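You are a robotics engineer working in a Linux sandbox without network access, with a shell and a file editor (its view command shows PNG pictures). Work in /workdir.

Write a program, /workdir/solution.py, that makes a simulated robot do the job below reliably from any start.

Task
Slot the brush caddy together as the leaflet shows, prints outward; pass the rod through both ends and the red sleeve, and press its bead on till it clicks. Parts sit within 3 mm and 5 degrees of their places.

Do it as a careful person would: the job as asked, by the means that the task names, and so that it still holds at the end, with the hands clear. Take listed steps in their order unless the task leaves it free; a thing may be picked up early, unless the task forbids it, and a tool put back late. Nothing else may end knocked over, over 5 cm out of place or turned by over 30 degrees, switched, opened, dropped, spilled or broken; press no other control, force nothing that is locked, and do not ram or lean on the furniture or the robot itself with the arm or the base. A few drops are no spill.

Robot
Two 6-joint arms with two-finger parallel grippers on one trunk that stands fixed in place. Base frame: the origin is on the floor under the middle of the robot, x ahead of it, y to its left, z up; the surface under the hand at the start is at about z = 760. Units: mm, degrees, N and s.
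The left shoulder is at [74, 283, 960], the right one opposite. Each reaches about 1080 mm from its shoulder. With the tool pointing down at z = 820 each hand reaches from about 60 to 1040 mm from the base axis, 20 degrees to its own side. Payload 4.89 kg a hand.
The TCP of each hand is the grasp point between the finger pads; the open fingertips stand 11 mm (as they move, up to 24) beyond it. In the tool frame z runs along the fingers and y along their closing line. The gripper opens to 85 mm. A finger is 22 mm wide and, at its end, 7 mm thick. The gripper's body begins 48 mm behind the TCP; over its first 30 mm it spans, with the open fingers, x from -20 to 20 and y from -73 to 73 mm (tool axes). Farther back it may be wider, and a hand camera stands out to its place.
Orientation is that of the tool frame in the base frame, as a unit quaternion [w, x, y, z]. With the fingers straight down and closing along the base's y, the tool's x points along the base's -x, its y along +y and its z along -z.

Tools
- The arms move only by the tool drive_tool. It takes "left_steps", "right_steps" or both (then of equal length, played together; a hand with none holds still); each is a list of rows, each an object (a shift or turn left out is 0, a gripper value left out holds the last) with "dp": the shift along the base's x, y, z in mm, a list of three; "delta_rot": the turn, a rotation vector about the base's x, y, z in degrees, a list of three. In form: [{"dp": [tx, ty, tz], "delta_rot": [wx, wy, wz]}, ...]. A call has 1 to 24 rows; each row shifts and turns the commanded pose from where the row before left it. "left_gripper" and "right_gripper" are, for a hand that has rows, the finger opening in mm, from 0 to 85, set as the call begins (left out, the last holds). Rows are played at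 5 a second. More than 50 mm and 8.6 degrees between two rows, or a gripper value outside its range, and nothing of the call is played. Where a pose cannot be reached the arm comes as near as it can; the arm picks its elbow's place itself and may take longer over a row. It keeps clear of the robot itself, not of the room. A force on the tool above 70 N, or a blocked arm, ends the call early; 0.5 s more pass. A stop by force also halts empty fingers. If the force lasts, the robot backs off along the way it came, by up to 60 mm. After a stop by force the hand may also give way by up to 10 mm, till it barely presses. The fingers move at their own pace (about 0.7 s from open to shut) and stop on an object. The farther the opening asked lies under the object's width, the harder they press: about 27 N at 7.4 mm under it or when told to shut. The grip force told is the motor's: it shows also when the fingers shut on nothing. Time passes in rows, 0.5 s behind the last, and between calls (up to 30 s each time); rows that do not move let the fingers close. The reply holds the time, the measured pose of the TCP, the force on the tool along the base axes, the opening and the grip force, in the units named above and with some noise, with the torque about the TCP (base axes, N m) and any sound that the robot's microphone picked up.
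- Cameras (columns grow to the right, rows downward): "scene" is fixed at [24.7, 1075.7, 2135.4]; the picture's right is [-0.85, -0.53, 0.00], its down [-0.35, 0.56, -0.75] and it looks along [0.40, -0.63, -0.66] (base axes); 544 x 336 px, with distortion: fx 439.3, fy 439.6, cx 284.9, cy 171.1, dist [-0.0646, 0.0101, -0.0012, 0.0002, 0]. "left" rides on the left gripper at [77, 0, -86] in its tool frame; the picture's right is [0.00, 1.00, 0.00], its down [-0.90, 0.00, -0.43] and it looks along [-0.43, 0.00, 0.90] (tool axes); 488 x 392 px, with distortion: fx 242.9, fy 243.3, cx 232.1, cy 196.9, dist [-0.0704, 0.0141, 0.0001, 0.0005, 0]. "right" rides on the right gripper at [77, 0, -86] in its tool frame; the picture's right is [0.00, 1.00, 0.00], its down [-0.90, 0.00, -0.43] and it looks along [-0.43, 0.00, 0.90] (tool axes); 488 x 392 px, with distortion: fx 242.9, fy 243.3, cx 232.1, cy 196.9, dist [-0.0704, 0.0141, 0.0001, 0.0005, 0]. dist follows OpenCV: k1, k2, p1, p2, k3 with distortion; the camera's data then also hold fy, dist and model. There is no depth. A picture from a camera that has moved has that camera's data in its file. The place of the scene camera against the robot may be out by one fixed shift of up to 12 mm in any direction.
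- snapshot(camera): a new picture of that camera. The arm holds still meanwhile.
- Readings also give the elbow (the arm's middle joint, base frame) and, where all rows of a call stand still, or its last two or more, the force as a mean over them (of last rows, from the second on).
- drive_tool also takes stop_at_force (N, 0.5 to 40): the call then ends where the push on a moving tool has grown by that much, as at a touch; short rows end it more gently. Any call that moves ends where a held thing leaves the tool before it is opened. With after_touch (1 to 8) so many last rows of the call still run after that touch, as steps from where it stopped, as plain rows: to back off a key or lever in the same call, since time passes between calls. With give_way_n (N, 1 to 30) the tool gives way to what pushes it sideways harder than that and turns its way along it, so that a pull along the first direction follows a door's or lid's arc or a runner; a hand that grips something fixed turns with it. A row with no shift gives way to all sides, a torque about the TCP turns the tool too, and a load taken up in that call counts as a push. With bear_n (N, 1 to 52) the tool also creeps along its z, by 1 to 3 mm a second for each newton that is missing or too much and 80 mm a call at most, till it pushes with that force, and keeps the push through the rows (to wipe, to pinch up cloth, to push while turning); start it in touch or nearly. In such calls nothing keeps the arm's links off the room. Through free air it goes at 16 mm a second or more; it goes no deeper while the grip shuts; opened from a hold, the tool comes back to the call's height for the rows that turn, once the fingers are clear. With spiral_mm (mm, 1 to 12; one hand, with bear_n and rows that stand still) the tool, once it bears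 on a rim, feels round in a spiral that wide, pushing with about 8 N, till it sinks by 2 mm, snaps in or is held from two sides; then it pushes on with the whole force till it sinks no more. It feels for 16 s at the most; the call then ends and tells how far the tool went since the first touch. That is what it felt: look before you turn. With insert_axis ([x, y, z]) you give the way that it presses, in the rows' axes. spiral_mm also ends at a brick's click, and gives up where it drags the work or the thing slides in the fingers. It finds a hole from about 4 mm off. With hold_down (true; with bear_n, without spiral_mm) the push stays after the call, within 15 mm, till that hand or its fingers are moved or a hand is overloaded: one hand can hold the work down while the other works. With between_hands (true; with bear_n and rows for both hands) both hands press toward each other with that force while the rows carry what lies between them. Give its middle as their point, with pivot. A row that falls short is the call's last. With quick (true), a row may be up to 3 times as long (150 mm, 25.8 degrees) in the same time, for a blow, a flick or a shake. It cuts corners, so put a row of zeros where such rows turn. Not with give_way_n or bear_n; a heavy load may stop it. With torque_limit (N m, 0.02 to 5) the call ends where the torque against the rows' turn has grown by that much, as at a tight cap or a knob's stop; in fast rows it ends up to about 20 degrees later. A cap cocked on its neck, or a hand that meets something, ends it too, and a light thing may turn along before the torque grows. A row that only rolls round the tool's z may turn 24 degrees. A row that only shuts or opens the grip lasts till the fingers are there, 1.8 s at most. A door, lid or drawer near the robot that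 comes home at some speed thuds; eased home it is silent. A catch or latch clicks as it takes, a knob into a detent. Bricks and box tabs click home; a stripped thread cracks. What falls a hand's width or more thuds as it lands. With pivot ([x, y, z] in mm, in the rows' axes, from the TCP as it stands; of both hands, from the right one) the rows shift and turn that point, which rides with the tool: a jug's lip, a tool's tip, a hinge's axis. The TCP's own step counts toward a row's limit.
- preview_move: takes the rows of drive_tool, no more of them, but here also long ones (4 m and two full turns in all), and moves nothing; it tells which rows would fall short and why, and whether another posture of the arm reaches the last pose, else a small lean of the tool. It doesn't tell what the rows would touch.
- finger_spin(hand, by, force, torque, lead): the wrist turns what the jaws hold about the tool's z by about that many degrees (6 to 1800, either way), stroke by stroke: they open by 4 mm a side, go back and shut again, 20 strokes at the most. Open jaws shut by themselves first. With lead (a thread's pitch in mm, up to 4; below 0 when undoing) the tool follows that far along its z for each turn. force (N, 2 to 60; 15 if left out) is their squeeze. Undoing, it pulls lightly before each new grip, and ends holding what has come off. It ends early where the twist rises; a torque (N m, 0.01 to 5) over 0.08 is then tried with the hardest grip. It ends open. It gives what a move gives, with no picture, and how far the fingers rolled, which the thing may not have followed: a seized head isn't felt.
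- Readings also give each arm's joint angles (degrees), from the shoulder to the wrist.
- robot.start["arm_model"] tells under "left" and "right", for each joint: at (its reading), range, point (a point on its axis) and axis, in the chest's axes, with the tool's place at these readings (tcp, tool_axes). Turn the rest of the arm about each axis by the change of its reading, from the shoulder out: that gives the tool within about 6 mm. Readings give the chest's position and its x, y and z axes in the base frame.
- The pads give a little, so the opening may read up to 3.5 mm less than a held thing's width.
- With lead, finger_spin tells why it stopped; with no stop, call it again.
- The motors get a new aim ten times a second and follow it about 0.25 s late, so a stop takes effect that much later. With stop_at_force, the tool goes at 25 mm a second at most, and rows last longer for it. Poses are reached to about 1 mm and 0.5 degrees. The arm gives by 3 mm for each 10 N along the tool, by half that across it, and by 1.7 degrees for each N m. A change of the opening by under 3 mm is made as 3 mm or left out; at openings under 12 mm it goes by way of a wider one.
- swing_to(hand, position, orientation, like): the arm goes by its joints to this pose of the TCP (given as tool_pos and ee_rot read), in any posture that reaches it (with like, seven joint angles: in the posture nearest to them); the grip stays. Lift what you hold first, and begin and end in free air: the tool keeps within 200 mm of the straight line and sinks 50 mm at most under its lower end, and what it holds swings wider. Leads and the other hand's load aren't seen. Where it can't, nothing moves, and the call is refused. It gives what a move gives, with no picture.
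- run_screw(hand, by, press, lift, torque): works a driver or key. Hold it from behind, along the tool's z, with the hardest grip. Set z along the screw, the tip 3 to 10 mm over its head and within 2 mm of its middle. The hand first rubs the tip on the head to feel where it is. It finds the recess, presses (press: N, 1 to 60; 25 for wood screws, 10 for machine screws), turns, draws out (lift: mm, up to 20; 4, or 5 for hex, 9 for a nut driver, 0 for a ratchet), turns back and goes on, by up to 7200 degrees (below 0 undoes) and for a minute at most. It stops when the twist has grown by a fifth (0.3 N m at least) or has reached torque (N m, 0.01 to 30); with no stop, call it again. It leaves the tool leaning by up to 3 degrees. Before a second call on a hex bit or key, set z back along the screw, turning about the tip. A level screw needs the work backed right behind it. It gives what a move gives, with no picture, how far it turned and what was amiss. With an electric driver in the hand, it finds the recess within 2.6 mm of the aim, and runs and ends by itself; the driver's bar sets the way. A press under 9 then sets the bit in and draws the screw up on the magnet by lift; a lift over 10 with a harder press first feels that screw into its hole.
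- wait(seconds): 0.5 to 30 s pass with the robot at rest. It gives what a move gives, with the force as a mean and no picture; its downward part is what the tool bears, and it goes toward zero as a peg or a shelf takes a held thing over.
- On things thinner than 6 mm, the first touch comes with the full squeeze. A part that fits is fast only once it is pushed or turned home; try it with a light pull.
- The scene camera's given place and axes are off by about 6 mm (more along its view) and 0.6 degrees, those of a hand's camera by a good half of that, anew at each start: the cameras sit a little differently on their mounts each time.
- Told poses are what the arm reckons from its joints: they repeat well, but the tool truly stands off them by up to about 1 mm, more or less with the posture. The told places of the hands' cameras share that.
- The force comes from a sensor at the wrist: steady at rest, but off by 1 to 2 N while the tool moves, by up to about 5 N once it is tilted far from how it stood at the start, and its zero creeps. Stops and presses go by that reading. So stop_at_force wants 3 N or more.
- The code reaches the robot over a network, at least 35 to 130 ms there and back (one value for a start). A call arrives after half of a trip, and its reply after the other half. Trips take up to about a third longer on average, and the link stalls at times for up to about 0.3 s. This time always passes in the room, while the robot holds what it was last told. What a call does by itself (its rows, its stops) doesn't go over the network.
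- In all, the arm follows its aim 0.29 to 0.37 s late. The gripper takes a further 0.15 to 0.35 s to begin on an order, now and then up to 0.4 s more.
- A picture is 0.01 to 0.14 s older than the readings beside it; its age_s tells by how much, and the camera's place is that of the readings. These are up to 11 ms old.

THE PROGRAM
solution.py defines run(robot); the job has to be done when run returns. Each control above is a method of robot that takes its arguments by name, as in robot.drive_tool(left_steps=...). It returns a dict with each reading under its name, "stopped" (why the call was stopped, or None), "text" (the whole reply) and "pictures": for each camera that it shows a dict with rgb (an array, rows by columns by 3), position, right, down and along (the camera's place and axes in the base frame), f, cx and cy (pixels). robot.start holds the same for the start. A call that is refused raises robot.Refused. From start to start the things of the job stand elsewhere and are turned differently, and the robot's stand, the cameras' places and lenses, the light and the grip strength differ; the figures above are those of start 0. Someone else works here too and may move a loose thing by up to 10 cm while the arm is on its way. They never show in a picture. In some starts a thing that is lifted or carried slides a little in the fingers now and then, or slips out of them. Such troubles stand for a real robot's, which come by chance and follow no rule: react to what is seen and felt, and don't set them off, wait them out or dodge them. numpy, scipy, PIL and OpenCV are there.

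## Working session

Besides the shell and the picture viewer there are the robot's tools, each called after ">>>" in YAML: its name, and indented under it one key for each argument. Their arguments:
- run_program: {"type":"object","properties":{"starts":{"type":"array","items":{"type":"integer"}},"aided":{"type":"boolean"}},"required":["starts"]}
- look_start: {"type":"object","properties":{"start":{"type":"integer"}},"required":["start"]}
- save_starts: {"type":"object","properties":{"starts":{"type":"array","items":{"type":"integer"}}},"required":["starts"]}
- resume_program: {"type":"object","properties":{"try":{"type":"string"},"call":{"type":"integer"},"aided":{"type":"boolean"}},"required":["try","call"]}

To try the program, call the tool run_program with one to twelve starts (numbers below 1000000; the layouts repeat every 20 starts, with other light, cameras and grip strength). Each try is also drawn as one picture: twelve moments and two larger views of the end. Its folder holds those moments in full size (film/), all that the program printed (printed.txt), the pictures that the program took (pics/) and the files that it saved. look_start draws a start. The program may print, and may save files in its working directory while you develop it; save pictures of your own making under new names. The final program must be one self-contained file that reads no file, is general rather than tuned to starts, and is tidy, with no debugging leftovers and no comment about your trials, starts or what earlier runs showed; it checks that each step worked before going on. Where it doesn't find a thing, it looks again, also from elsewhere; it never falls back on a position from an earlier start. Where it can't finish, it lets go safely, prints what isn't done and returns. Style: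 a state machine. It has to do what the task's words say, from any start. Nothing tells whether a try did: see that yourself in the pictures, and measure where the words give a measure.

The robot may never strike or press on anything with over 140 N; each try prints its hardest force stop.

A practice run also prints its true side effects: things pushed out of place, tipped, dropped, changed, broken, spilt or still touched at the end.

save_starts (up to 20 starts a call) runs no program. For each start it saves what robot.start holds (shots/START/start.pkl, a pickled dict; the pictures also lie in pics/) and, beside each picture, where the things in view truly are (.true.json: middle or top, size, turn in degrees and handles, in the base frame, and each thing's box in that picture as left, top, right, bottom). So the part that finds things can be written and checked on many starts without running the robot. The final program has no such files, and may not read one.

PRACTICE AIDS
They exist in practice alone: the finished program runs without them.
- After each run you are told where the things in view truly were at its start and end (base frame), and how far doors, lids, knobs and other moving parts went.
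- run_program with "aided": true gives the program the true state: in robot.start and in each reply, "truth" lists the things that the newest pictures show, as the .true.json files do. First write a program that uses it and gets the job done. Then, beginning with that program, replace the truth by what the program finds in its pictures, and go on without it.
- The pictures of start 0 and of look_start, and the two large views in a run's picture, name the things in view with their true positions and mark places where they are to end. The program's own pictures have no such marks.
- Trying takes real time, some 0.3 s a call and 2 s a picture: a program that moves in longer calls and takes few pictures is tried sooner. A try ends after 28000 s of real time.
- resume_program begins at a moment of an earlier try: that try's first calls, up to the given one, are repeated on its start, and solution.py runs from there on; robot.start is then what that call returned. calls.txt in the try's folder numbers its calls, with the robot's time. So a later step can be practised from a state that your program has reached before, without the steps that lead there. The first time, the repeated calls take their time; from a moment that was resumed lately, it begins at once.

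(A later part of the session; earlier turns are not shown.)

```bash
cd /workdir; ls; wc -l src/* dev/*; cat src/a_geom.py
```

```text
dev
pics
runs
shots
show_true.py
solution.py
src
start0
  349 src/a_geom.py
  159 src/b_vision.py
   31 src/c_find.py
  127 src/d_hand.py
  120 src/e_bench.py
  305 src/f_job.py
   14 dev/aim.py
   36 dev/arm.py
   36 dev/base.py
   13 dev/build.py
   15 dev/calls.py
   11 dev/e1.py
   32 dev/e2.py
   43 dev/e3.py
   21 dev/e4.py
   19 dev/e5.py
   27 dev/g1.py
   76 dev/hook.py
   15 dev/mont.py
    8 dev/pics.py
   27 dev/rect.py
   33 dev/replay.py
   12 dev/seg.py
    3 dev/seg2.py
    9 dev/stub.py
   37 dev/t1.py
   44 dev/t2.py
   27 dev/t3.py
   10 dev/t4.py
   15 dev/tri.py
   38 dev/vis.py
 1712 total
"""Assemble the brush caddy in the leaflet's order.

Units are mm, degrees and N. A pose is a 4 x 4 matrix. The caddy's frame lies in the middle of the floor's top face,
x across the floor (away from the robot), y along it (to the left), z up.
"""
from functools import lru_cache
from itertools import combinations, product

import cv2
import numpy as np
from scipy.ndimage import distance_transform_edt
from scipy.spatial import cKDTree
from scipy.spatial.transform import Rotation

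X, Y, Z = np.eye(3)


# ---------------------------------------------------------------------------------------------------------------------
# Poses

def shift(x=0.0, y=0.0, z=0.0):
    pose = np.eye(4)
    pose[:3, 3] = x, y, z
    return pose


def turn(x=0.0, y=0.0, z=0.0):
    pose = np.eye(4)
    pose[:3, :3] = Rotation.from_rotvec([x, y, z], degrees=True).as_matrix()
    return pose


def frame(x_axis, y_axis, origin=(0, 0, 0)):
    pose = shift(*origin)
    pose[:3, :3] = np.column_stack([x_axis, y_axis, np.cross(x_axis, y_axis)])
    return pose


def inverse(pose):
    return np.linalg.inv(pose)


def apply(pose, points):
    return np.asarray(points, float) @ pose[:3, :3].T + pose[:3, 3]


def unit(vectors):
    vectors = np.asarray(vectors, float)
    return vectors / np.maximum(np.linalg.norm(vectors, axis=-1, keepdims=True), 1e-9)


def rotation_between(a, b):
    """The rotation vector, about the base's axes, that turns pose a into pose b."""
    return Rotation.from_matrix(b[:3, :3] @ a[:3, :3].T).as_rotvec(degrees=True)


def difference(a, b):
    """How far two poses lie apart, in mm and in degrees."""
    return np.linalg.norm(a[:3, 3] - b[:3, 3]), np.linalg.norm(rotation_between(a, b))


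def attitude(yaw=0.0, tilt=0.0):
    """A tool that points down. At yaw 0 its camera is on the robot's side; tilt leans its fingers away from there."""
    return turn(z=yaw) @ turn(y=180 - tilt)


def lean_and_yaw(tool):
    """A tool's lean from the plumb line, as a rotation vector, and its yaw."""
    up = -tool[:3, 2]
    lean = unit(np.cross(Z, up)) * np.degrees(np.arccos(np.clip(up[2], -1, 1)))
    upright = turn(*-lean) @ tool
    return np.append(lean, np.degrees(np.arctan2(-upright[1, 0], -upright[0, 0])))


def path(start, goal, stride, angle=8.0):
    """Evenly spaced tool poses after start up to goal. The yaw never passes 180, where the wrist's range ends."""
    a, b = (np.append(tool[:3, 3], lean_and_yaw(tool)) for tool in (start, goal))
    count = max(1, int(np.ceil(max(np.linalg.norm((b - a)[:3]) / stride,
                                   (np.linalg.norm((b - a)[3:6]) + abs(b - a)[6]) / angle))))
    return [shift(*c[:3]) @ turn(*c[3:6]) @ attitude(c[6]) for c in np.linspace(a, b, count + 1)[1:]]


class Node:
    """A pose relative to its parent, with a correction that a fit may adjust."""

    def __init__(self, local, parent=None):
        self.local, self.parent, self.correction = np.array(local), parent, np.zeros(6)

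    @property
    def pose(self):
        pose = self.relative
        return pose if self.parent is None else self.parent.pose @ pose

    @property
    def relative(self):
        if not self.correction.any():
            return self.local
        return self.local @ shift(*self.correction[:3]) @ turn(*self.correction[3:])

    def put(self, pose, parent=None):
        self.local = np.array(pose) if parent is None else inverse(parent.pose) @ pose
        self.parent, self.correction = parent, np.zeros(6)

    def commit(self):
        self.local, self.correction = self.relative, np.zeros(6)

    def chain(self):
        """The nodes that this pose hangs on, each with its own pose."""
        return [(self, self.pose)] + (self.parent.chain() if self.parent else [])


# ---------------------------------------------------------------------------------------------------------------------
# Shapes

class Shape:
    """A solid made from flat outlines: the first runs anticlockwise, the others are holes and run clockwise."""

    CELL, BORDER = 0.25, 24.0

    def __init__(self, *outlines):
        self.outlines = [np.array(outline, float) for outline in outlines]
        self.corner = self.outlines[0].min(0) - self.BORDER
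        size = np.ceil((self.outlines[0].max(0) + self.BORDER - self.corner) / self.CELL).astype(int)
        solid = np.zeros(size[::-1], np.uint8)
        cv2.fillPoly(solid, [np.round((o - self.corner) / self.CELL * 16).astype(np.int32) for o in self.outlines],
                     1, shift=4)
        self.field = self.CELL * np.where(solid, 1 - distance_transform_edt(solid), distance_transform_edt(1 - solid))

    def flat_distance(self, a, b):
        column = np.clip(np.rint((a - self.corner[0]) / self.CELL), 0, self.field.shape[1] - 1).astype(int)
        row = np.clip(np.rint((b - self.corner[1]) / self.CELL), 0, self.field.shape[0] - 1).astype(int)
        return self.field[row, column]

    def outline_samples(self, spacing):
        """Points along the outlines, with their directions and outward normals."""
        points, directions = [], []
        for outline in self.outlines:
            for a, b in zip(outline, np.roll(outline, -1, 0)):
                count = max(1, round(np.linalg.norm(b - a) / spacing))
                points.append(a + (b - a) * (np.arange(count)[:, None] + 0.5) / count)
                directions.append(np.tile(unit(b - a), (count, 1)))
        directions = np.vstack(directions)
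        return np.vstack(points), directions, directions[:, ::-1] * [1, -1]

    def outline_corners(self):
        """The outlines' corners, with the outward normals of the sides before and after each."""
        after = [unit(np.roll(o, -1, 0) - o)[:, ::-1] * [1, -1] for o in self.outlines]
        return np.vstack(self.outlines), np.vstack([np.roll(n, 1, 0) for n in after]), np.vstack(after)

    def hides(self, points, eye, margin, skip):
        """Whether the solid, grown by margin, lies between the eye and each point (from skip mm in front of it)."""
        rays = eye - points
        length = np.linalg.norm(rays, axis=1)
        rays = rays / length[:, None]
        rays[np.abs(rays) < 1e-9] = 1e-9
        a, b = (self.low - margin - points) / rays, (self.high + margin - points) / rays
        enter = np.maximum(np.minimum(a, b).max(1), skip)
        leave = np.minimum(np.maximum(a, b).min(1), length)
        hidden = enter < leave
        if hidden.any():
            count = int(np.clip((leave - enter)[hidden].max() / 3, 5, 40))
            along = enter[hidden, None] + (leave - enter)[hidden, None] * (np.arange(count) + 0.5) / count
            probes = points[hidden, None] + along[..., None] * rays[hidden, None]
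            hidden[hidden] = (self.distance(probes) < margin).any(1)
        return hidden


class Slab(Shape):
    """An outline in x and y, drawn out along z to a thickness."""

    def __init__(self, thickness, *outlines):
        super().__init__(*outlines)
        self.half = thickness / 2
        self.low = np.append(self.outlines[0].min(0), -self.half)
        self.high = np.append(self.outlines[0].max(0), self.half)
        self.rim = [np.pad(a, ((0, 0), (0, 1))) for a in self.outline_samples(1.0)]
        corners, before, after = (np.pad(a, ((0, 0), (0, 1))) for a in self.outline_corners())
        sharp = np.cross(before, after)[:, 2] > 0.8
        levels = np.arange(1.5 - self.half, self.half - 1)
        self.ribs = ((corners[sharp, None] + levels[:, None] * Z).reshape(-1, 3),
                     np.repeat(before[sharp], len(levels), 0), np.repeat(after[sharp], len(levels), 0))

    def distance(self, points):
        flat, deep = self.flat_distance(points[..., 0], points[..., 1]), np.abs(points[..., 2]) - self.half
        return np.where((flat > 0) & (deep > 0), np.hypot(flat, deep), np.maximum(flat, deep))

    def edges(self, eye):
        """Points on the edges that face the eye, with their directions and the way out of the solid."""
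        points, directions, normals = self.rim
        side_seen = np.sum((eye - points) * normals, 1) > 0
        found = []
        for face in (1, -1):
            keep = side_seen | (face * eye[2] > self.half)
            found.append((points[keep] + face * self.half * Z, directions[keep], normals[keep] + face * Z))
        points, before, after = self.ribs
        keep = (np.sum((eye - points) * before, 1) > 0) | (np.sum((eye - points) * after, 1) > 0)
        found.append((points[keep], np.tile(Z, (keep.sum(), 1)), (before + after)[keep]))
        return [np.vstack(column) for column in zip(*found)]

    def surface(self, spacing):
        rim = self.outline_samples(spacing)[0]
        grid = np.array(list(product(*(np.arange(a + spacing / 2, b, spacing)
                                       for a, b in zip(self.low[:2], self.high[:2]))))).reshape(-1, 2)
        inner = grid[self.flat_distance(*grid.T) < 0]
        levels = np.linspace(-self.half, self.half, 1 + max(1, round(2 * self.half / spacing)))
        return np.array([(*p, z) for z in levels for p in rim] + [(*p, z) for z in levels[[0, -1]] for p in inner])


class Turned(Shape):
    """An outline in radius and z, turned about z."""

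    def __init__(self, outline):
        outline = np.array(outline, float)
        super().__init__(np.where(outline[:, :1] == 0, outline - [self.BORDER / 4, 0], outline))
        self.outlines = [outline]
        radius = outline[:, 0].max()
        self.low = np.array([-radius, -radius, outline[:, 1].min()])
        self.high = np.array([radius, radius, outline[:, 1].max()])
        self.wall = self.outline_samples(1.0)
        corners, before, after = self.outline_corners()
        rings = []
        for (r, z), a, b in zip(corners, before, after):
            if r > 0 and a[0] * b[1] - a[1] * b[0] > 0:
                out = self.round_about(np.linspace(0, 2 * np.pi, round(2 * np.pi * r), endpoint=False))
                rings.append(np.hstack([r * out + z * Z, np.cross(Z, out), a[0] * out + a[1] * Z, b[0] * out + b[1] * Z]))
        self.rings = np.hsplit(np.vstack(rings), 4)

    @staticmethod
    def round_about(angles):
        return np.column_stack([np.cos(angles), np.sin(angles), np.zeros(len(angles))])

    def distance(self, points):
        return self.flat_distance(np.hypot(points[..., 0], points[..., 1]), points[..., 2])

    def edges(self, eye):
        points, directions, before, after = self.rings
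        first, second = np.sum((eye - points) * before, 1) > 0, np.sum((eye - points) * after, 1) > 0
        keep = (first != second) | (first & (np.sum(before * after, 1) < 0.3))
        found = [(points[keep], directions[keep], (before + after)[keep])]
        points, directions, normals = self.wall
        cosine = (points[:, 0] + normals[:, 1] * (points[:, 1] - eye[2]) / np.maximum(normals[:, 0], 1e-6))
        cosine /= max(np.hypot(*eye[:2]), 1e-6)
        keep = (normals[:, 0] > 0.1) & (np.abs(cosine) < 1)
        for side in (1, -1):
            out = self.round_about(np.arctan2(eye[1], eye[0]) + side * np.arccos(cosine[keep]))
            found.append([a[keep, :1] * out + a[keep, 1:] * Z for a in (points, directions, normals)])
        return [np.vstack(column) for column in zip(*found)]

    def surface(self, spacing):
        return np.vstack([r * self.round_about(np.linspace(0, 2 * np.pi, 4 + round(2 * np.pi * r / spacing), False))
                          + z * Z for r, z in self.outline_samples(spacing)[0] if r > 0])


class Body(Node):
    def __init__(self, shape, local, parent=None):
        super().__init__(local, parent)
        self.shape = shape

    def distance(self, points):
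        return self.shape.distance(apply(inverse(self.pose), points))


def mirrored(right_half):
    """A whole outline from its right half, given from the bottom upward."""
    return list(right_half) + [(-a, b) for a, b in right_half[::-1] if a != 0]


def rectangle(half_a, half_b, a=0.0, b=0.0):
    return [(a - half_a, b - half_b), (a + half_a, b - half_b), (a + half_a, b + half_b), (a - half_a, b + half_b)]


def arc(a, b, radius, first, last, count):
    return [(a + radius * np.cos(t), b + radius * np.sin(t)) for t in np.radians(np.linspace(first, last, count))]


def slot(middle, mouth, bottom):
    """A slot with a flared mouth: cut from above it runs right to left, from below left to right."""
    way = np.sign(mouth - bottom)
    side = [(SLOT + 1.5, mouth), (SLOT, mouth - way * 4), (SLOT, bottom)]
    return [(middle + way * a, b) for a, b in side + [(-a, b) for a, b in side[::-1]]]


def tab(half):
    return [(half - 1, -11), (half, -9), (half, 0)]


# ---------------------------------------------------------------------------------------------------------------------
# The kit. A plate's x runs along it, its y upward from the level of the floor's top, and its z out of the print.
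# The round parts have z along their bore: from the rod's head to its tip, and out of the bead's hole.

PLY, SLOT, FLOOR_THICKNESS = 6.0, 3.3, 12.0
END_Y, SIDE_X, DIVIDER_Y, HANDLE_Z = 85.0, 45.0, 42.0, 128.0
KNOB = [(0, -11), (5, -11), (8, -9.5), (10.2, -6), (11, -2), (11, 6), (10.2, 9.5), (9, 11)]
ROD_TIP, ROD_SHOULDER = 198.0, 188.0

SHAPES = {
    "floor": Slab(FLOOR_THICKNESS, rectangle(65, 105), rectangle(SLOT, 30.3)[::-1],
                  rectangle(20.3, SLOT, 0, END_Y)[::-1], rectangle(20.3, SLOT, 0, -END_Y)[::-1]),
    "end": Slab(PLY, mirrored(tab(20) + [(60, 0), (60, 64)] + slot(SIDE_X, 64, 32) + arc(0, HANDLE_Z, 17, 20, 85, 7)),
                arc(0, HANDLE_Z, 5.5, 345, 0, 24)),
    "long": Slab(PLY, mirrored(tab(30) + [(81, 0), (81, 56)] + slot(DIVIDER_Y, 56, 28) + slot(0, 56, 28)[:3])),
    "side": Slab(PLY, mirrored(slot(END_Y, 0, 32.5) + [(102, 0), (102, 64), (0, 64)])),
    "short": Slab(PLY, mirrored(slot(0, 0, 28.5)[3:] + [(41, 0), (41, 56), (0, 56)])),
    "sleeve": Turned([(5.5, -78), (7.3, -80.5), (11, -80.5), (11, 80.5), (7.3, 80.5), (5.5, 78)]),
    "rod": Turned(KNOB + [(5, 11), (5, ROD_SHOULDER - 1.5), (3, ROD_SHOULDER), (3, ROD_TIP - 1.5), (1.8, ROD_TIP),
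                          (0, ROD_TIP)]),
    "bead": Turned(KNOB + [(4.3, 11), (3.2, 9.5), (3.2, 0), (0, 0)]),
}


# ---------------------------------------------------------------------------------------------------------------------
# The hand, in its tool frame

PAD_HALF_WIDTH = 11.0
FINGER_PLANE = frame(Y, Z)
CAMERA_PLANE = frame(Z, X)
PALM = Slab(40, mirrored([(38, -102), (42, -82), (21, -49)]))
WRIST = Turned([(0, -260), (38, -260), (38, -100), (0, -100)])
SOCKET = Slab(32, rectangle(19, 13, -101.5, -43))
CAMERA = Slab(28, [(-83, 84), (-106, 97), (-115, 73), (-126, 36), (-115, 36), (-92, 61)])


def fingertip(gap):
    """How far the fingertips stand beyond the TCP."""
    return np.sqrt(57 ** 2 - (0.93 * max(0.0, gap / 2 - 3)) ** 2) - 33


@lru_cache(maxsize=None)
def finger_shapes(gap):
    face, tip, opened = gap / 2, fingertip(gap), gap / 85
    pad = [(0, 0), (0, -41), (13, -41), (13, -7), (7, -7), (7, 0)]
    lower = np.array([(1, -38), (13, -40), (28 + 3 * opened, -45)]) + (face, tip)
    upper = (np.array([(63, -63), (59, -71), (38, -82), (5, -84)]) * (1 - opened)
             + np.array([(72, -90), (64, -94), (38, -88), (8, -80)]) * opened)
    return Slab(2 * PAD_HALF_WIDTH, np.array(pad) + (face, tip)), Slab(33, np.vstack([lower, upper])[::-1])


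def hand_shapes(gap, with_camera=True):
    """The hand's solids, each with its pose in the tool frame."""
    shapes = [(PALM, FINGER_PLANE), (WRIST, np.eye(4)), (SOCKET, CAMERA_PLANE)]
    shapes += [(shape, turn(z=side) @ FINGER_PLANE) for shape in finger_shapes(round(gap)) for side in (0, 180)]
    return shapes + [(CAMERA, CAMERA_PLANE)] * with_camera


@lru_cache(maxsize=None)
def hand_surface(gap):
    return np.vstack([apply(pose, shape.surface(12.0 if shape is WRIST else 4.0)) for shape, pose in hand_shapes(gap)])
```

```bash
cd /workdir; cat src/b_vision.py src/c_find.py
```

```text
# ---------------------------------------------------------------------------------------------------------------------
# Fitting the shapes' edges to pictures

class View:
    """A picture, freed of its distortion, with the camera's pose and the hands that may block it."""

    MARGIN = 16

    def __init__(self, picture, tool, mount, blockers):
        self.tool, self.mount, self.blockers = tool, mount, blockers
        height, width = picture["rgb"].shape[:2]
        self.focal = float(picture["f"])
        self.middle = np.array([picture["cx"], picture["cy"]]) + self.MARGIN
        given = np.array([[picture["f"], 0, picture["cx"]], [0, picture.get("fy", picture["f"]), picture["cy"]], [0, 0, 1]])
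        ideal = np.array([[self.focal, 0, self.middle[0]], [0, self.focal, self.middle[1]], [0, 0, 1]])
        columns, rows = cv2.initUndistortRectifyMap(
            given, np.array(picture.get("dist", np.zeros(5)), float), None, ideal,
            (width + 2 * self.MARGIN, height + 2 * self.MARGIN), cv2.CV_32FC1)
        self.rgb = cv2.remap(picture["rgb"].astype(np.float32), columns, rows, cv2.INTER_CUBIC,
                             borderMode=cv2.BORDER_REPLICATE).clip(1, 255)
        self.valid = (columns > 4) & (columns < width - 5) & (rows > 4) & (rows < height - 5)

    @property
    def pose(self):
        return self.tool.pose @ self.mount.pose

    def chain(self):
        return [(self.mount, self.pose)] + self.tool.chain()

    def project(self, points):
        seen = apply(inverse(self.pose), points)
        depth = np.maximum(seen[..., 2], 1.0)
        return self.focal * seen[..., :2] / depth[..., None] + self.middle, depth

    def rays(self, pixels):
        return unit(np.column_stack([(pixels - self.middle) / self.focal, np.ones(len(pixels))])) @ self.pose[:3, :3].T

    def shows(self, pixels):
        columns = np.clip(np.rint(pixels[..., 0]), 0, self.valid.shape[1] - 1).astype(int)
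        rows = np.clip(np.rint(pixels[..., 1]), 0, self.valid.shape[0] - 1).astype(int)
        return self.valid[rows, columns]

    def sample(self, pixels, image=None, interpolation=cv2.INTER_LINEAR):
        return cv2.remap(self.rgb if image is None else image, pixels.astype(np.float32), None, interpolation,
                         borderMode=cv2.BORDER_REPLICATE)

    def unblocked(self, points, others=()):
        """Whether each point is in the picture and not behind a hand or one of the other bodies."""
        eye = self.pose[:3, 3]
        pixels, depth = self.project(points)
        clear = self.shows(pixels) & (depth > 30)
        for bodies, margin in ((self.blockers, 2.0), (others, 0.7)):
            for body in bodies:
                back = inverse(body.pose)
                clear[clear] = ~body.shape.hides(apply(back, points[clear]), apply(back, eye), margin, 2.5)
        return clear


class Contour:
    """The edges of one body that a view should show, and the picture's edges found next to them."""

    STEP = 0.5

    def __init__(self, view, body, others):
        self.view, self.body = view, body
        pose = body.pose
        eye = apply(inverse(pose), view.pose[:3, 3])
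        points, directions, outward = body.shape.edges(eye)
        keep = view.unblocked(apply(pose, points), [other for other in others if other is not body])
        keep[keep] = ~body.shape.hides((points + 0.3 * outward)[keep], eye, -0.05, 0.5)
        points, directions = points[keep], directions[keep]
        pixels = view.project(apply(pose, points))[0]
        tangents = view.project(apply(pose, points + directions))[0] - pixels
        length = np.linalg.norm(tangents, axis=1)
        tangents = unit(tangents)
        normals = tangents[:, ::-1] * [1, -1]
        weights = np.minimum(length, 2.0) * np.where(self.crowded(pixels, tangents, normals), 0.12, 1.0)
        self.points, self.tangents, self.normals, self.weights = (a[::2] for a in (points, tangents, normals, weights))
        self.origins = pixels[::2]
        self.offsets = self.strengths = None

    @staticmethod
    def crowded(pixels, tangents, normals):
        """Edges that run so close beside another that the picture blurs them together."""
        crowded = np.zeros(len(pixels), bool)
        a, b = cKDTree(pixels).query_pairs(3.2, output_type="ndarray").T
        apart = np.abs(np.sum((pixels[b] - pixels[a]) * normals[a], 1))
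        beside = (apart > 0.6) & (apart < 2.8) & (np.abs(np.sum(tangents[a] * tangents[b], 1)) > 0.95)
        crowded[a[beside]] = crowded[b[beside]] = True
        return crowded

    def search(self, reach):
        """Find up to three changes of colour across each edge point, within reach pixels."""
        across = np.arange(-reach - 1.5, reach + 1.6, self.STEP)
        line = self.origins[:, None] + across[:, None] * self.normals[:, None]
        colours = sum(self.view.sample(line + along * self.tangents[:, None], interpolation=cv2.INTER_CUBIC)
                      for along in (-1.2, 0, 1.2)) / 3
        change = np.linalg.norm(colours[:, 3:] + colours[:, 2:-1] - colours[:, 1:-2] - colours[:, :-3], axis=2) / 2
        places = (across[1:-2] + across[2:-1]) / 2
        before, here, after = change[:, :-2], change[:, 1:-1], change[:, 2:]
        peaks = np.where((here >= before) & (here > after), here, 0)
        exact = places[1:-1] + self.STEP * (after - before) / np.maximum(4 * here - 2 * before - 2 * after, 1e-6)
        best = np.argsort(-peaks, axis=1)[:, :3]
        self.offsets = np.take_along_axis(exact, best, 1)
        self.strengths = np.clip((np.take_along_axis(peaks, best, 1) - 4) / 12, 0, 1)

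    def residuals(self, tolerance):
        """For each point the way to the likeliest found edge, the trust in it, and its rate for a move of the point."""
        world = apply(self.body.pose, self.points)
        pixels, depth = self.view.project(world)
        misses = self.offsets - np.sum((pixels - self.origins) * self.normals, 1)[:, None]
        trust = self.strengths / (1 + (misses / tolerance) ** 2) ** 2
        best = trust.argmax(1)[:, None]
        rates = np.column_stack([self.view.focal * self.normals, -np.sum(self.normals * (pixels - self.view.middle), 1)])
        rates = rates @ self.view.pose[:3, :3].T / depth[:, None]
        return np.take_along_axis(misses, best, 1)[:, 0], np.take_along_axis(trust, best, 1)[:, 0], rates, world


def contours(views, bodies, others, reach):
    found = [Contour(view, body, list(bodies) + list(others)) for view in views for body in bodies]
    found = [contour for contour in found if len(contour.points) > 2]
    for contour in found:
        contour.search(reach)
    return found


def fit(views, bodies, freedom, others=(), reaches=(6, 3, 2)):
    """Adjust the nodes in freedom, each within its six standard deviations, till the bodies' edges match the views."""
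    columns = {node: slice(6 * i, 6 * i + 6) for i, node in enumerate(freedom)}
    stiffness = 1 / np.maximum(np.concatenate(list(freedom.values())), 1e-4) ** 2
    found = []
    for reach in reaches:
        found = contours(views, bodies, others, reach)
        for tolerance in np.geomspace(0.7 * reach, max(0.8, 0.25 * reach), 5):
            normal = np.diag(stiffness)
            pull = -stiffness * np.concatenate([node.correction for node in freedom])
            for contour in found:
                misses, trust, rates, world = contour.residuals(tolerance)
                jacobian = np.zeros((len(misses), len(stiffness)))
                for chain, sign in ((contour.body.chain(), 1), (contour.view.chain(), -1)):
                    for node, pose in (link for link in chain if link[0] in columns):
                        moments = np.radians(np.cross(world - pose[:3, 3], rates))
                        jacobian[:, columns[node]] += sign * np.hstack([rates @ pose[:3, :3], moments @ pose[:3, :3]])
                weighted = jacobian.T * (trust * contour.weights / tolerance ** 2)
                normal += weighted @ jacobian
                pull += weighted @ misses
            step = np.linalg.solve(normal, pull)
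            for node, part in columns.items():
                node.correction = node.correction + step[part]
    return found


def support(found, body, view=None):
    """The share of a body's visible edges that the pictures bear out, and their length in pixels."""
    mine = [c for c in found if c.body is body and view in (None, c.view)]
    length = sum(c.weights.sum() for c in mine)
    return sum(c.residuals(1.5)[1] @ c.weights for c in mine) / max(length, 1e-9), 2 * length


# ---------------------------------------------------------------------------------------------------------------------
# Finding things

TABLE = 760.0


def find_floor(view):
    """The pose of the floor's top face, known by its three dark mortises in a row, or None."""
    dents = cv2.morphologyEx(np.log(cv2.GaussianBlur(view.rgb.mean(2), (0, 0), 0.8)), cv2.MORPH_BLACKHAT, np.ones((13, 13)))
    _, _, stats, centres = cv2.connectedComponentsWithStats((view.valid & (dents > 0.45)).astype(np.uint8))
    rays = view.rays(centres[(stats[:, cv2.CC_STAT_AREA] > 20) & (stats[:, cv2.CC_STAT_AREA] < 1200)])
    rays = rays[rays[:, 2] < -0.4]
    rays = rays / -rays[:, 2:]
    candidates = []
    for a, b in combinations(rays, 2):
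        drop = 2 * END_Y / np.linalg.norm(a - b)
        if 0 < view.pose[2, 3] - drop - TABLE < 150 and np.linalg.norm(rays - (a + b) / 2, axis=1).min() * drop < 5:
            along = unit(a - b) * np.sign((a - b)[1])
            pose = frame(np.cross(along, Z), along, view.pose[:3, 3] + drop * (a + b) / 2)
            floor = Body(SHAPES["floor"], pose @ shift(z=-FLOOR_THICKNESS / 2))
            bright, dark = (np.log(view.sample(view.project(apply(pose, points))[0][None]).mean(2)) for points in (
                [(x, y, 0) for x in (-50, -30, 30, 50) for y in (-95, -60, 0, 60, 95)],
                [(x, y, 0) for x in (-14, 0, 14) for y in (-END_Y, END_Y)] + [(0, y, 0) for y in (-22, 0, 22)]))
            candidates.append((np.percentile(bright, 20) - np.percentile(dark, 80), floor))
    for _, floor in sorted(candidates, key=lambda candidate: -candidate[0])[:4]:
        share, length = support(fit([view], [floor], {floor: [4, 4, 15, 0.3, 0.3, 3]}), floor)
        if share > 0.5 and length > 250:
            return floor.pose @ shift(z=FLOOR_THICKNESS / 2)
    return None
```

```bash
cd /workdir; cat src/d_hand.py src/e_bench.py
```

```text
# ---------------------------------------------------------------------------------------------------------------------
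# The arms

class Setback(Exception):
    """A step has not gone as planned."""


class Dropped(Setback):
    """A part has left the fingers."""


def camera_pose(picture):
    axes = Rotation.from_matrix(np.column_stack([picture[name] for name in ("right", "down", "along")]))
    return shift(*picture["position"]) @ turn(*axes.as_rotvec(degrees=True))


class Hand:
    """One arm with its gripper and camera. tool is where it stands, aim where it was last told to go."""

    ROWS = 24

    def __init__(self, robot, name, side):
        self.robot, self.name, self.side = robot, name, side
        self.load = None
        self.read(robot.start)
        self.aim = self.tool.local.copy()
        self.told_mount = inverse(self.aim) @ camera_pose(robot.start["pictures"][name])
        self.mount = Node(self.told_mount)

    def read(self, reply):
        w, *xyz = reply[f"{self.name}_ee_rot"]
        pose = shift(*reply[f"{self.name}_tool_pos"])
        pose[:3, :3] = Rotation.from_quat([*xyz, w]).as_matrix()
        self.tool = Node(pose)
        self.gap = reply[f"{self.name}_finger_gap"]
        self.force = np.array(reply[f"{self.name}_wrist_force"])
        self.heard = reply["text"]
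        if self.load:
            self.load.parent = self.tool

    def bodies(self, with_camera=True):
        return [Body(shape, pose, self.tool) for shape, pose in hand_shapes(self.gap, with_camera)]

    def surface(self):
        """Points all over the hand and its load, in the tool frame."""
        points = hand_surface(round(self.gap))
        return np.vstack([points, apply(self.load.relative, self.load.points)]) if self.load else points

    def look(self, other):
        picture = self.robot.snapshot(camera=self.name)["pictures"][self.name]
        self.tool.local[:3, :3] = camera_pose(picture)[:3, :3] @ self.told_mount[:3, :3].T
        return View(picture, self.tool, self.mount, self.bodies(with_camera=False) + other.bodies())

    def rows(self, poses):
        """Rows from the aim through the poses, in the tenths that the robot works in, and the pose where they end."""
        rows, pose = [], self.aim
        for goal in poses:
            step, rotation = np.round(goal[:3, 3] - pose[:3, 3], 1), np.round(rotation_between(pose, goal), 1)
            rows.append({"dp": step.tolist(), "delta_rot": rotation.tolist()})
            pose = shift(*pose[:3, 3] + step) @ turn(*rotation) @ shift(*-pose[:3, 3]) @ pose
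        return rows, pose

    def through(self, goals, stride, angle=8.0):
        poses = [self.aim]
        for goal in goals:
            poses += path(poses[-1], goal, stride, angle)
        return poses[1:]

    def reaches(self, *goals):
        reply = self.robot.preview_move(**{f"{self.name}_steps": self.rows(self.through(goals, 300.0, 45.0))[0]})
        return f"{self.name} hand would fall short" not in reply

    def drive(self, *goals, stride=30.0, **options):
        """Move through the goals. Returns why the move was stopped, or None."""
        poses = self.through(goals, stride)
        for first in range(0, len(poses), self.ROWS):
            start = self.aim
            rows, self.aim = self.rows(poses[first:first + self.ROWS])
            reply = self.robot.drive_tool(**{f"{self.name}_steps": rows}, **options)
            self.take_in(reply, start)
            if reply["stopped"]:
                return reply["stopped"]
        return None

    def take_in(self, reply, start):
        """Bring the aim and the load up to date after a move that began at start."""
        self.read(reply)
        if reply["stopped"] and "row's line" in reply["stopped"]:
            way = unit(self.aim[:3, 3] - start[:3, 3])
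            self.aim = shift(*way * (way @ (self.tool.local[:3, 3] - self.aim[:3, 3]))) @ self.aim
        elif reply["stopped"]:
            self.aim = self.tool.local.copy()
        if self.load and (self.gap < 2 or "left the tool" in (reply["stopped"] or "")):
            raise Dropped(f"the {self.load.kind} slipped out of the {self.name} hand", self.unload())

    def move(self, *goals, stride=30.0):
        stopped = self.drive(*goals, stride=stride)
        if stopped or difference(self.tool.local, self.aim)[0] > 10:
            raise Setback(f"the {self.name} hand did not get there: {stopped or 'out of reach'}")

    def feel(self, way, force, stride=2.0):
        """Go straight along the way, but stop at a touch of that force. Returns the distance that is left."""
        goal = shift(*way) @ self.aim
        self.drive(goal, stride=stride, stop_at_force=force)
        return unit(way) @ (goal[:3, 3] - self.tool.local[:3, 3])

    def set_gap(self, gap):
        if abs(gap - self.gap) > 2:
            self.drive(self.aim, **{f"{self.name}_gripper": gap})

    def unload(self):
        part, self.load = self.load, None
        if part:
            part.put(part.pose)
        return part

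    def release(self, gap):
        part = self.unload()
        self.set_gap(gap)
        return part

    def eye_pose(self, target, yaw, tilt, distance):
        """The tool pose that puts the target in the middle of the picture."""
        camera = attitude(yaw, tilt) @ self.mount.pose
        return shift(*(target - apply(camera, distance * Z))) @ attitude(yaw, tilt)


# ---------------------------------------------------------------------------------------------------------------------
# The work place: what is known to stand where, and moving and measuring among it

FIXED = [0, 0, 0, 0, 0, 0]
TOOL_ERROR = [0.5, 0.5, 0.5, 0.1, 0.1, 0.1]
MOUNT_ERROR = [4, 4, 4, 0.6, 0.6, 0.6]
CADDY_PLAY = [0.3, 0.3, 0.1, 0.05, 0.05, 0.1]
SEATED_PLAY = [0.3, 0.3, 0.3, 0.4, 0.4, 0.2]
LOOSE = [3, 3, 3, 3, 3, 3]
RACK_HEIGHT = 28.0


class Part(Body):
    def __init__(self, kind, local, parent=None):
        super().__init__(SHAPES[kind], local, parent)
        self.kind, self.points = kind, SHAPES[kind].surface(4.0)
        self.is_plate = isinstance(self.shape, Slab)

    @property
    def middle(self):
        return apply(self.pose, (self.shape.low + self.shape.high) / 2)


class Bench:
    def __init__(self, robot):
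        self.left, self.right = Hand(robot, "left", 1), Hand(robot, "right", -1)
        self.caddy = Node(np.eye(4))
        self.floor = Part("floor", shift(z=-FLOOR_THICKNESS / 2), self.caddy)
        self.parts = []

    def other(self, hand):
        return self.right if hand is self.left else self.left

    def at(self, x=0.0, y=0.0, z=0.0):
        return apply(self.caddy.pose, [x, y, z])

    @property
    def board(self):
        return self.at(z=-FLOOR_THICKNESS)[2]

    @property
    def seated(self):
        return [part for part in self.parts if part.parent is self.caddy]

    def clearance(self, hand, poses, ignored=(), surface=None):
        """The least distance, up to 24 mm, of the hand and its load at these poses from all other known things."""
        surface = hand.surface() if surface is None else surface
        points = np.vstack([apply(pose, surface) for pose in poses])
        least = 24.0
        for body in [self.floor] + self.parts + self.other(hand).bodies():
            if body is not hand.load and body not in ignored:
                local = apply(inverse(body.pose), points)
                near = ((local > body.shape.low - least) & (local < body.shape.high + least)).all(1)
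                least = body.shape.distance(local[near]).min(initial=least)
        return min(least, points[:, 2].min() - self.board)

    def route(self, hand, goal, margin=12.0):
        """The lowest way to the goal that keeps clear of things and racks: up, across and down. None if there is none."""
        surface, start = hand.surface(), hand.aim
        ends = min(self.clearance(hand, [start]), margin) - 1, min(self.clearance(hand, [goal]), margin) - 1
        if ends[1] < 0:
            return None
        for rise in np.arange(0, 260, 15.0):
            level = min(start[2, 3], goal[2, 3]) + rise
            a, b = (shift(z=max(0.0, level - pose[2, 3])) @ pose for pose in (start, goal))
            across = [a] + path(a, b, 12.0, 6.0)
            lowest = min(apply(pose, surface)[:, 2].min() for pose in across)
            if lowest > self.board + RACK_HEIGHT + margin and self.clearance(hand, across) >= margin:
                upright = path(start, a, 8.0), path(b, goal, 8.0)
                clear = all(self.clearance(hand, poses) >= min(least, 2.0) for poses, least in zip(upright, ends))
                return [a, b, goal] if clear else None
        return None

    def try_travel(self, hand, goal):
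        goals = self.route(hand, goal)
        if goals is None or not hand.reaches(*goals):
            return False
        hand.move(*goals)
        hand.aim = shift(*0.4 * (hand.tool.local - hand.aim)[:3, 3]) @ hand.aim
        return True

    def travel(self, hand, goal):
        if not self.try_travel(hand, goal):
            raise Setback(f"the {hand.name} hand has no clear way")

    def park(self, hand, far=False):
        goal = shift(*self.at(40, hand.side * 400, 400) if far else self.at(-20, hand.side * 300, 260)) @ attitude()
        if difference(hand.aim, goal)[0] > 20:
            self.travel(hand, goal)

    def look(self, hand):
        return hand.look(self.other(hand))

    def look_at(self, hand, target, *stations):
        """A view of the target from the first of the stations (yaw, tilt, distance) that the hand can take."""
        if not hand.load:
            hand.set_gap(85)
        for extra in (0, 50, 100):
            for yaw, tilt, distance in stations:
                goal = hand.eye_pose(target, yaw, tilt, distance + extra)
                if self.clearance(hand, [goal]) > 20 and self.try_travel(hand, goal):
                    return self.look(hand)
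        raise Setback(f"the {hand.name} hand has no place to look from")

    def measure(self, views, subjects, reaches=(8, 4, 2, 2)):
        """Fit the subjects, each within its deviations, against the floor and the seated parts."""
        anchors = [part for part in self.seated if part not in subjects]
        freedom = {**{view.tool: TOOL_ERROR for view in views}, **{part: SEATED_PLAY for part in anchors},
                   self.caddy: CADDY_PLAY, **subjects}
        bodies = [self.floor] + anchors + [node for node in subjects if isinstance(node, Part)]
        found = fit(views, bodies, freedom, [part for part in self.parts if part not in bodies], reaches)
        for node in [self.caddy, *subjects]:
            node.commit()
        return found

    def nudge(self, hand, goal):
        """Move the hand so that its load comes from where it was measured to the goal."""
        hand.move(goal @ inverse(hand.load.pose) @ hand.tool.local, stride=10.0)
```

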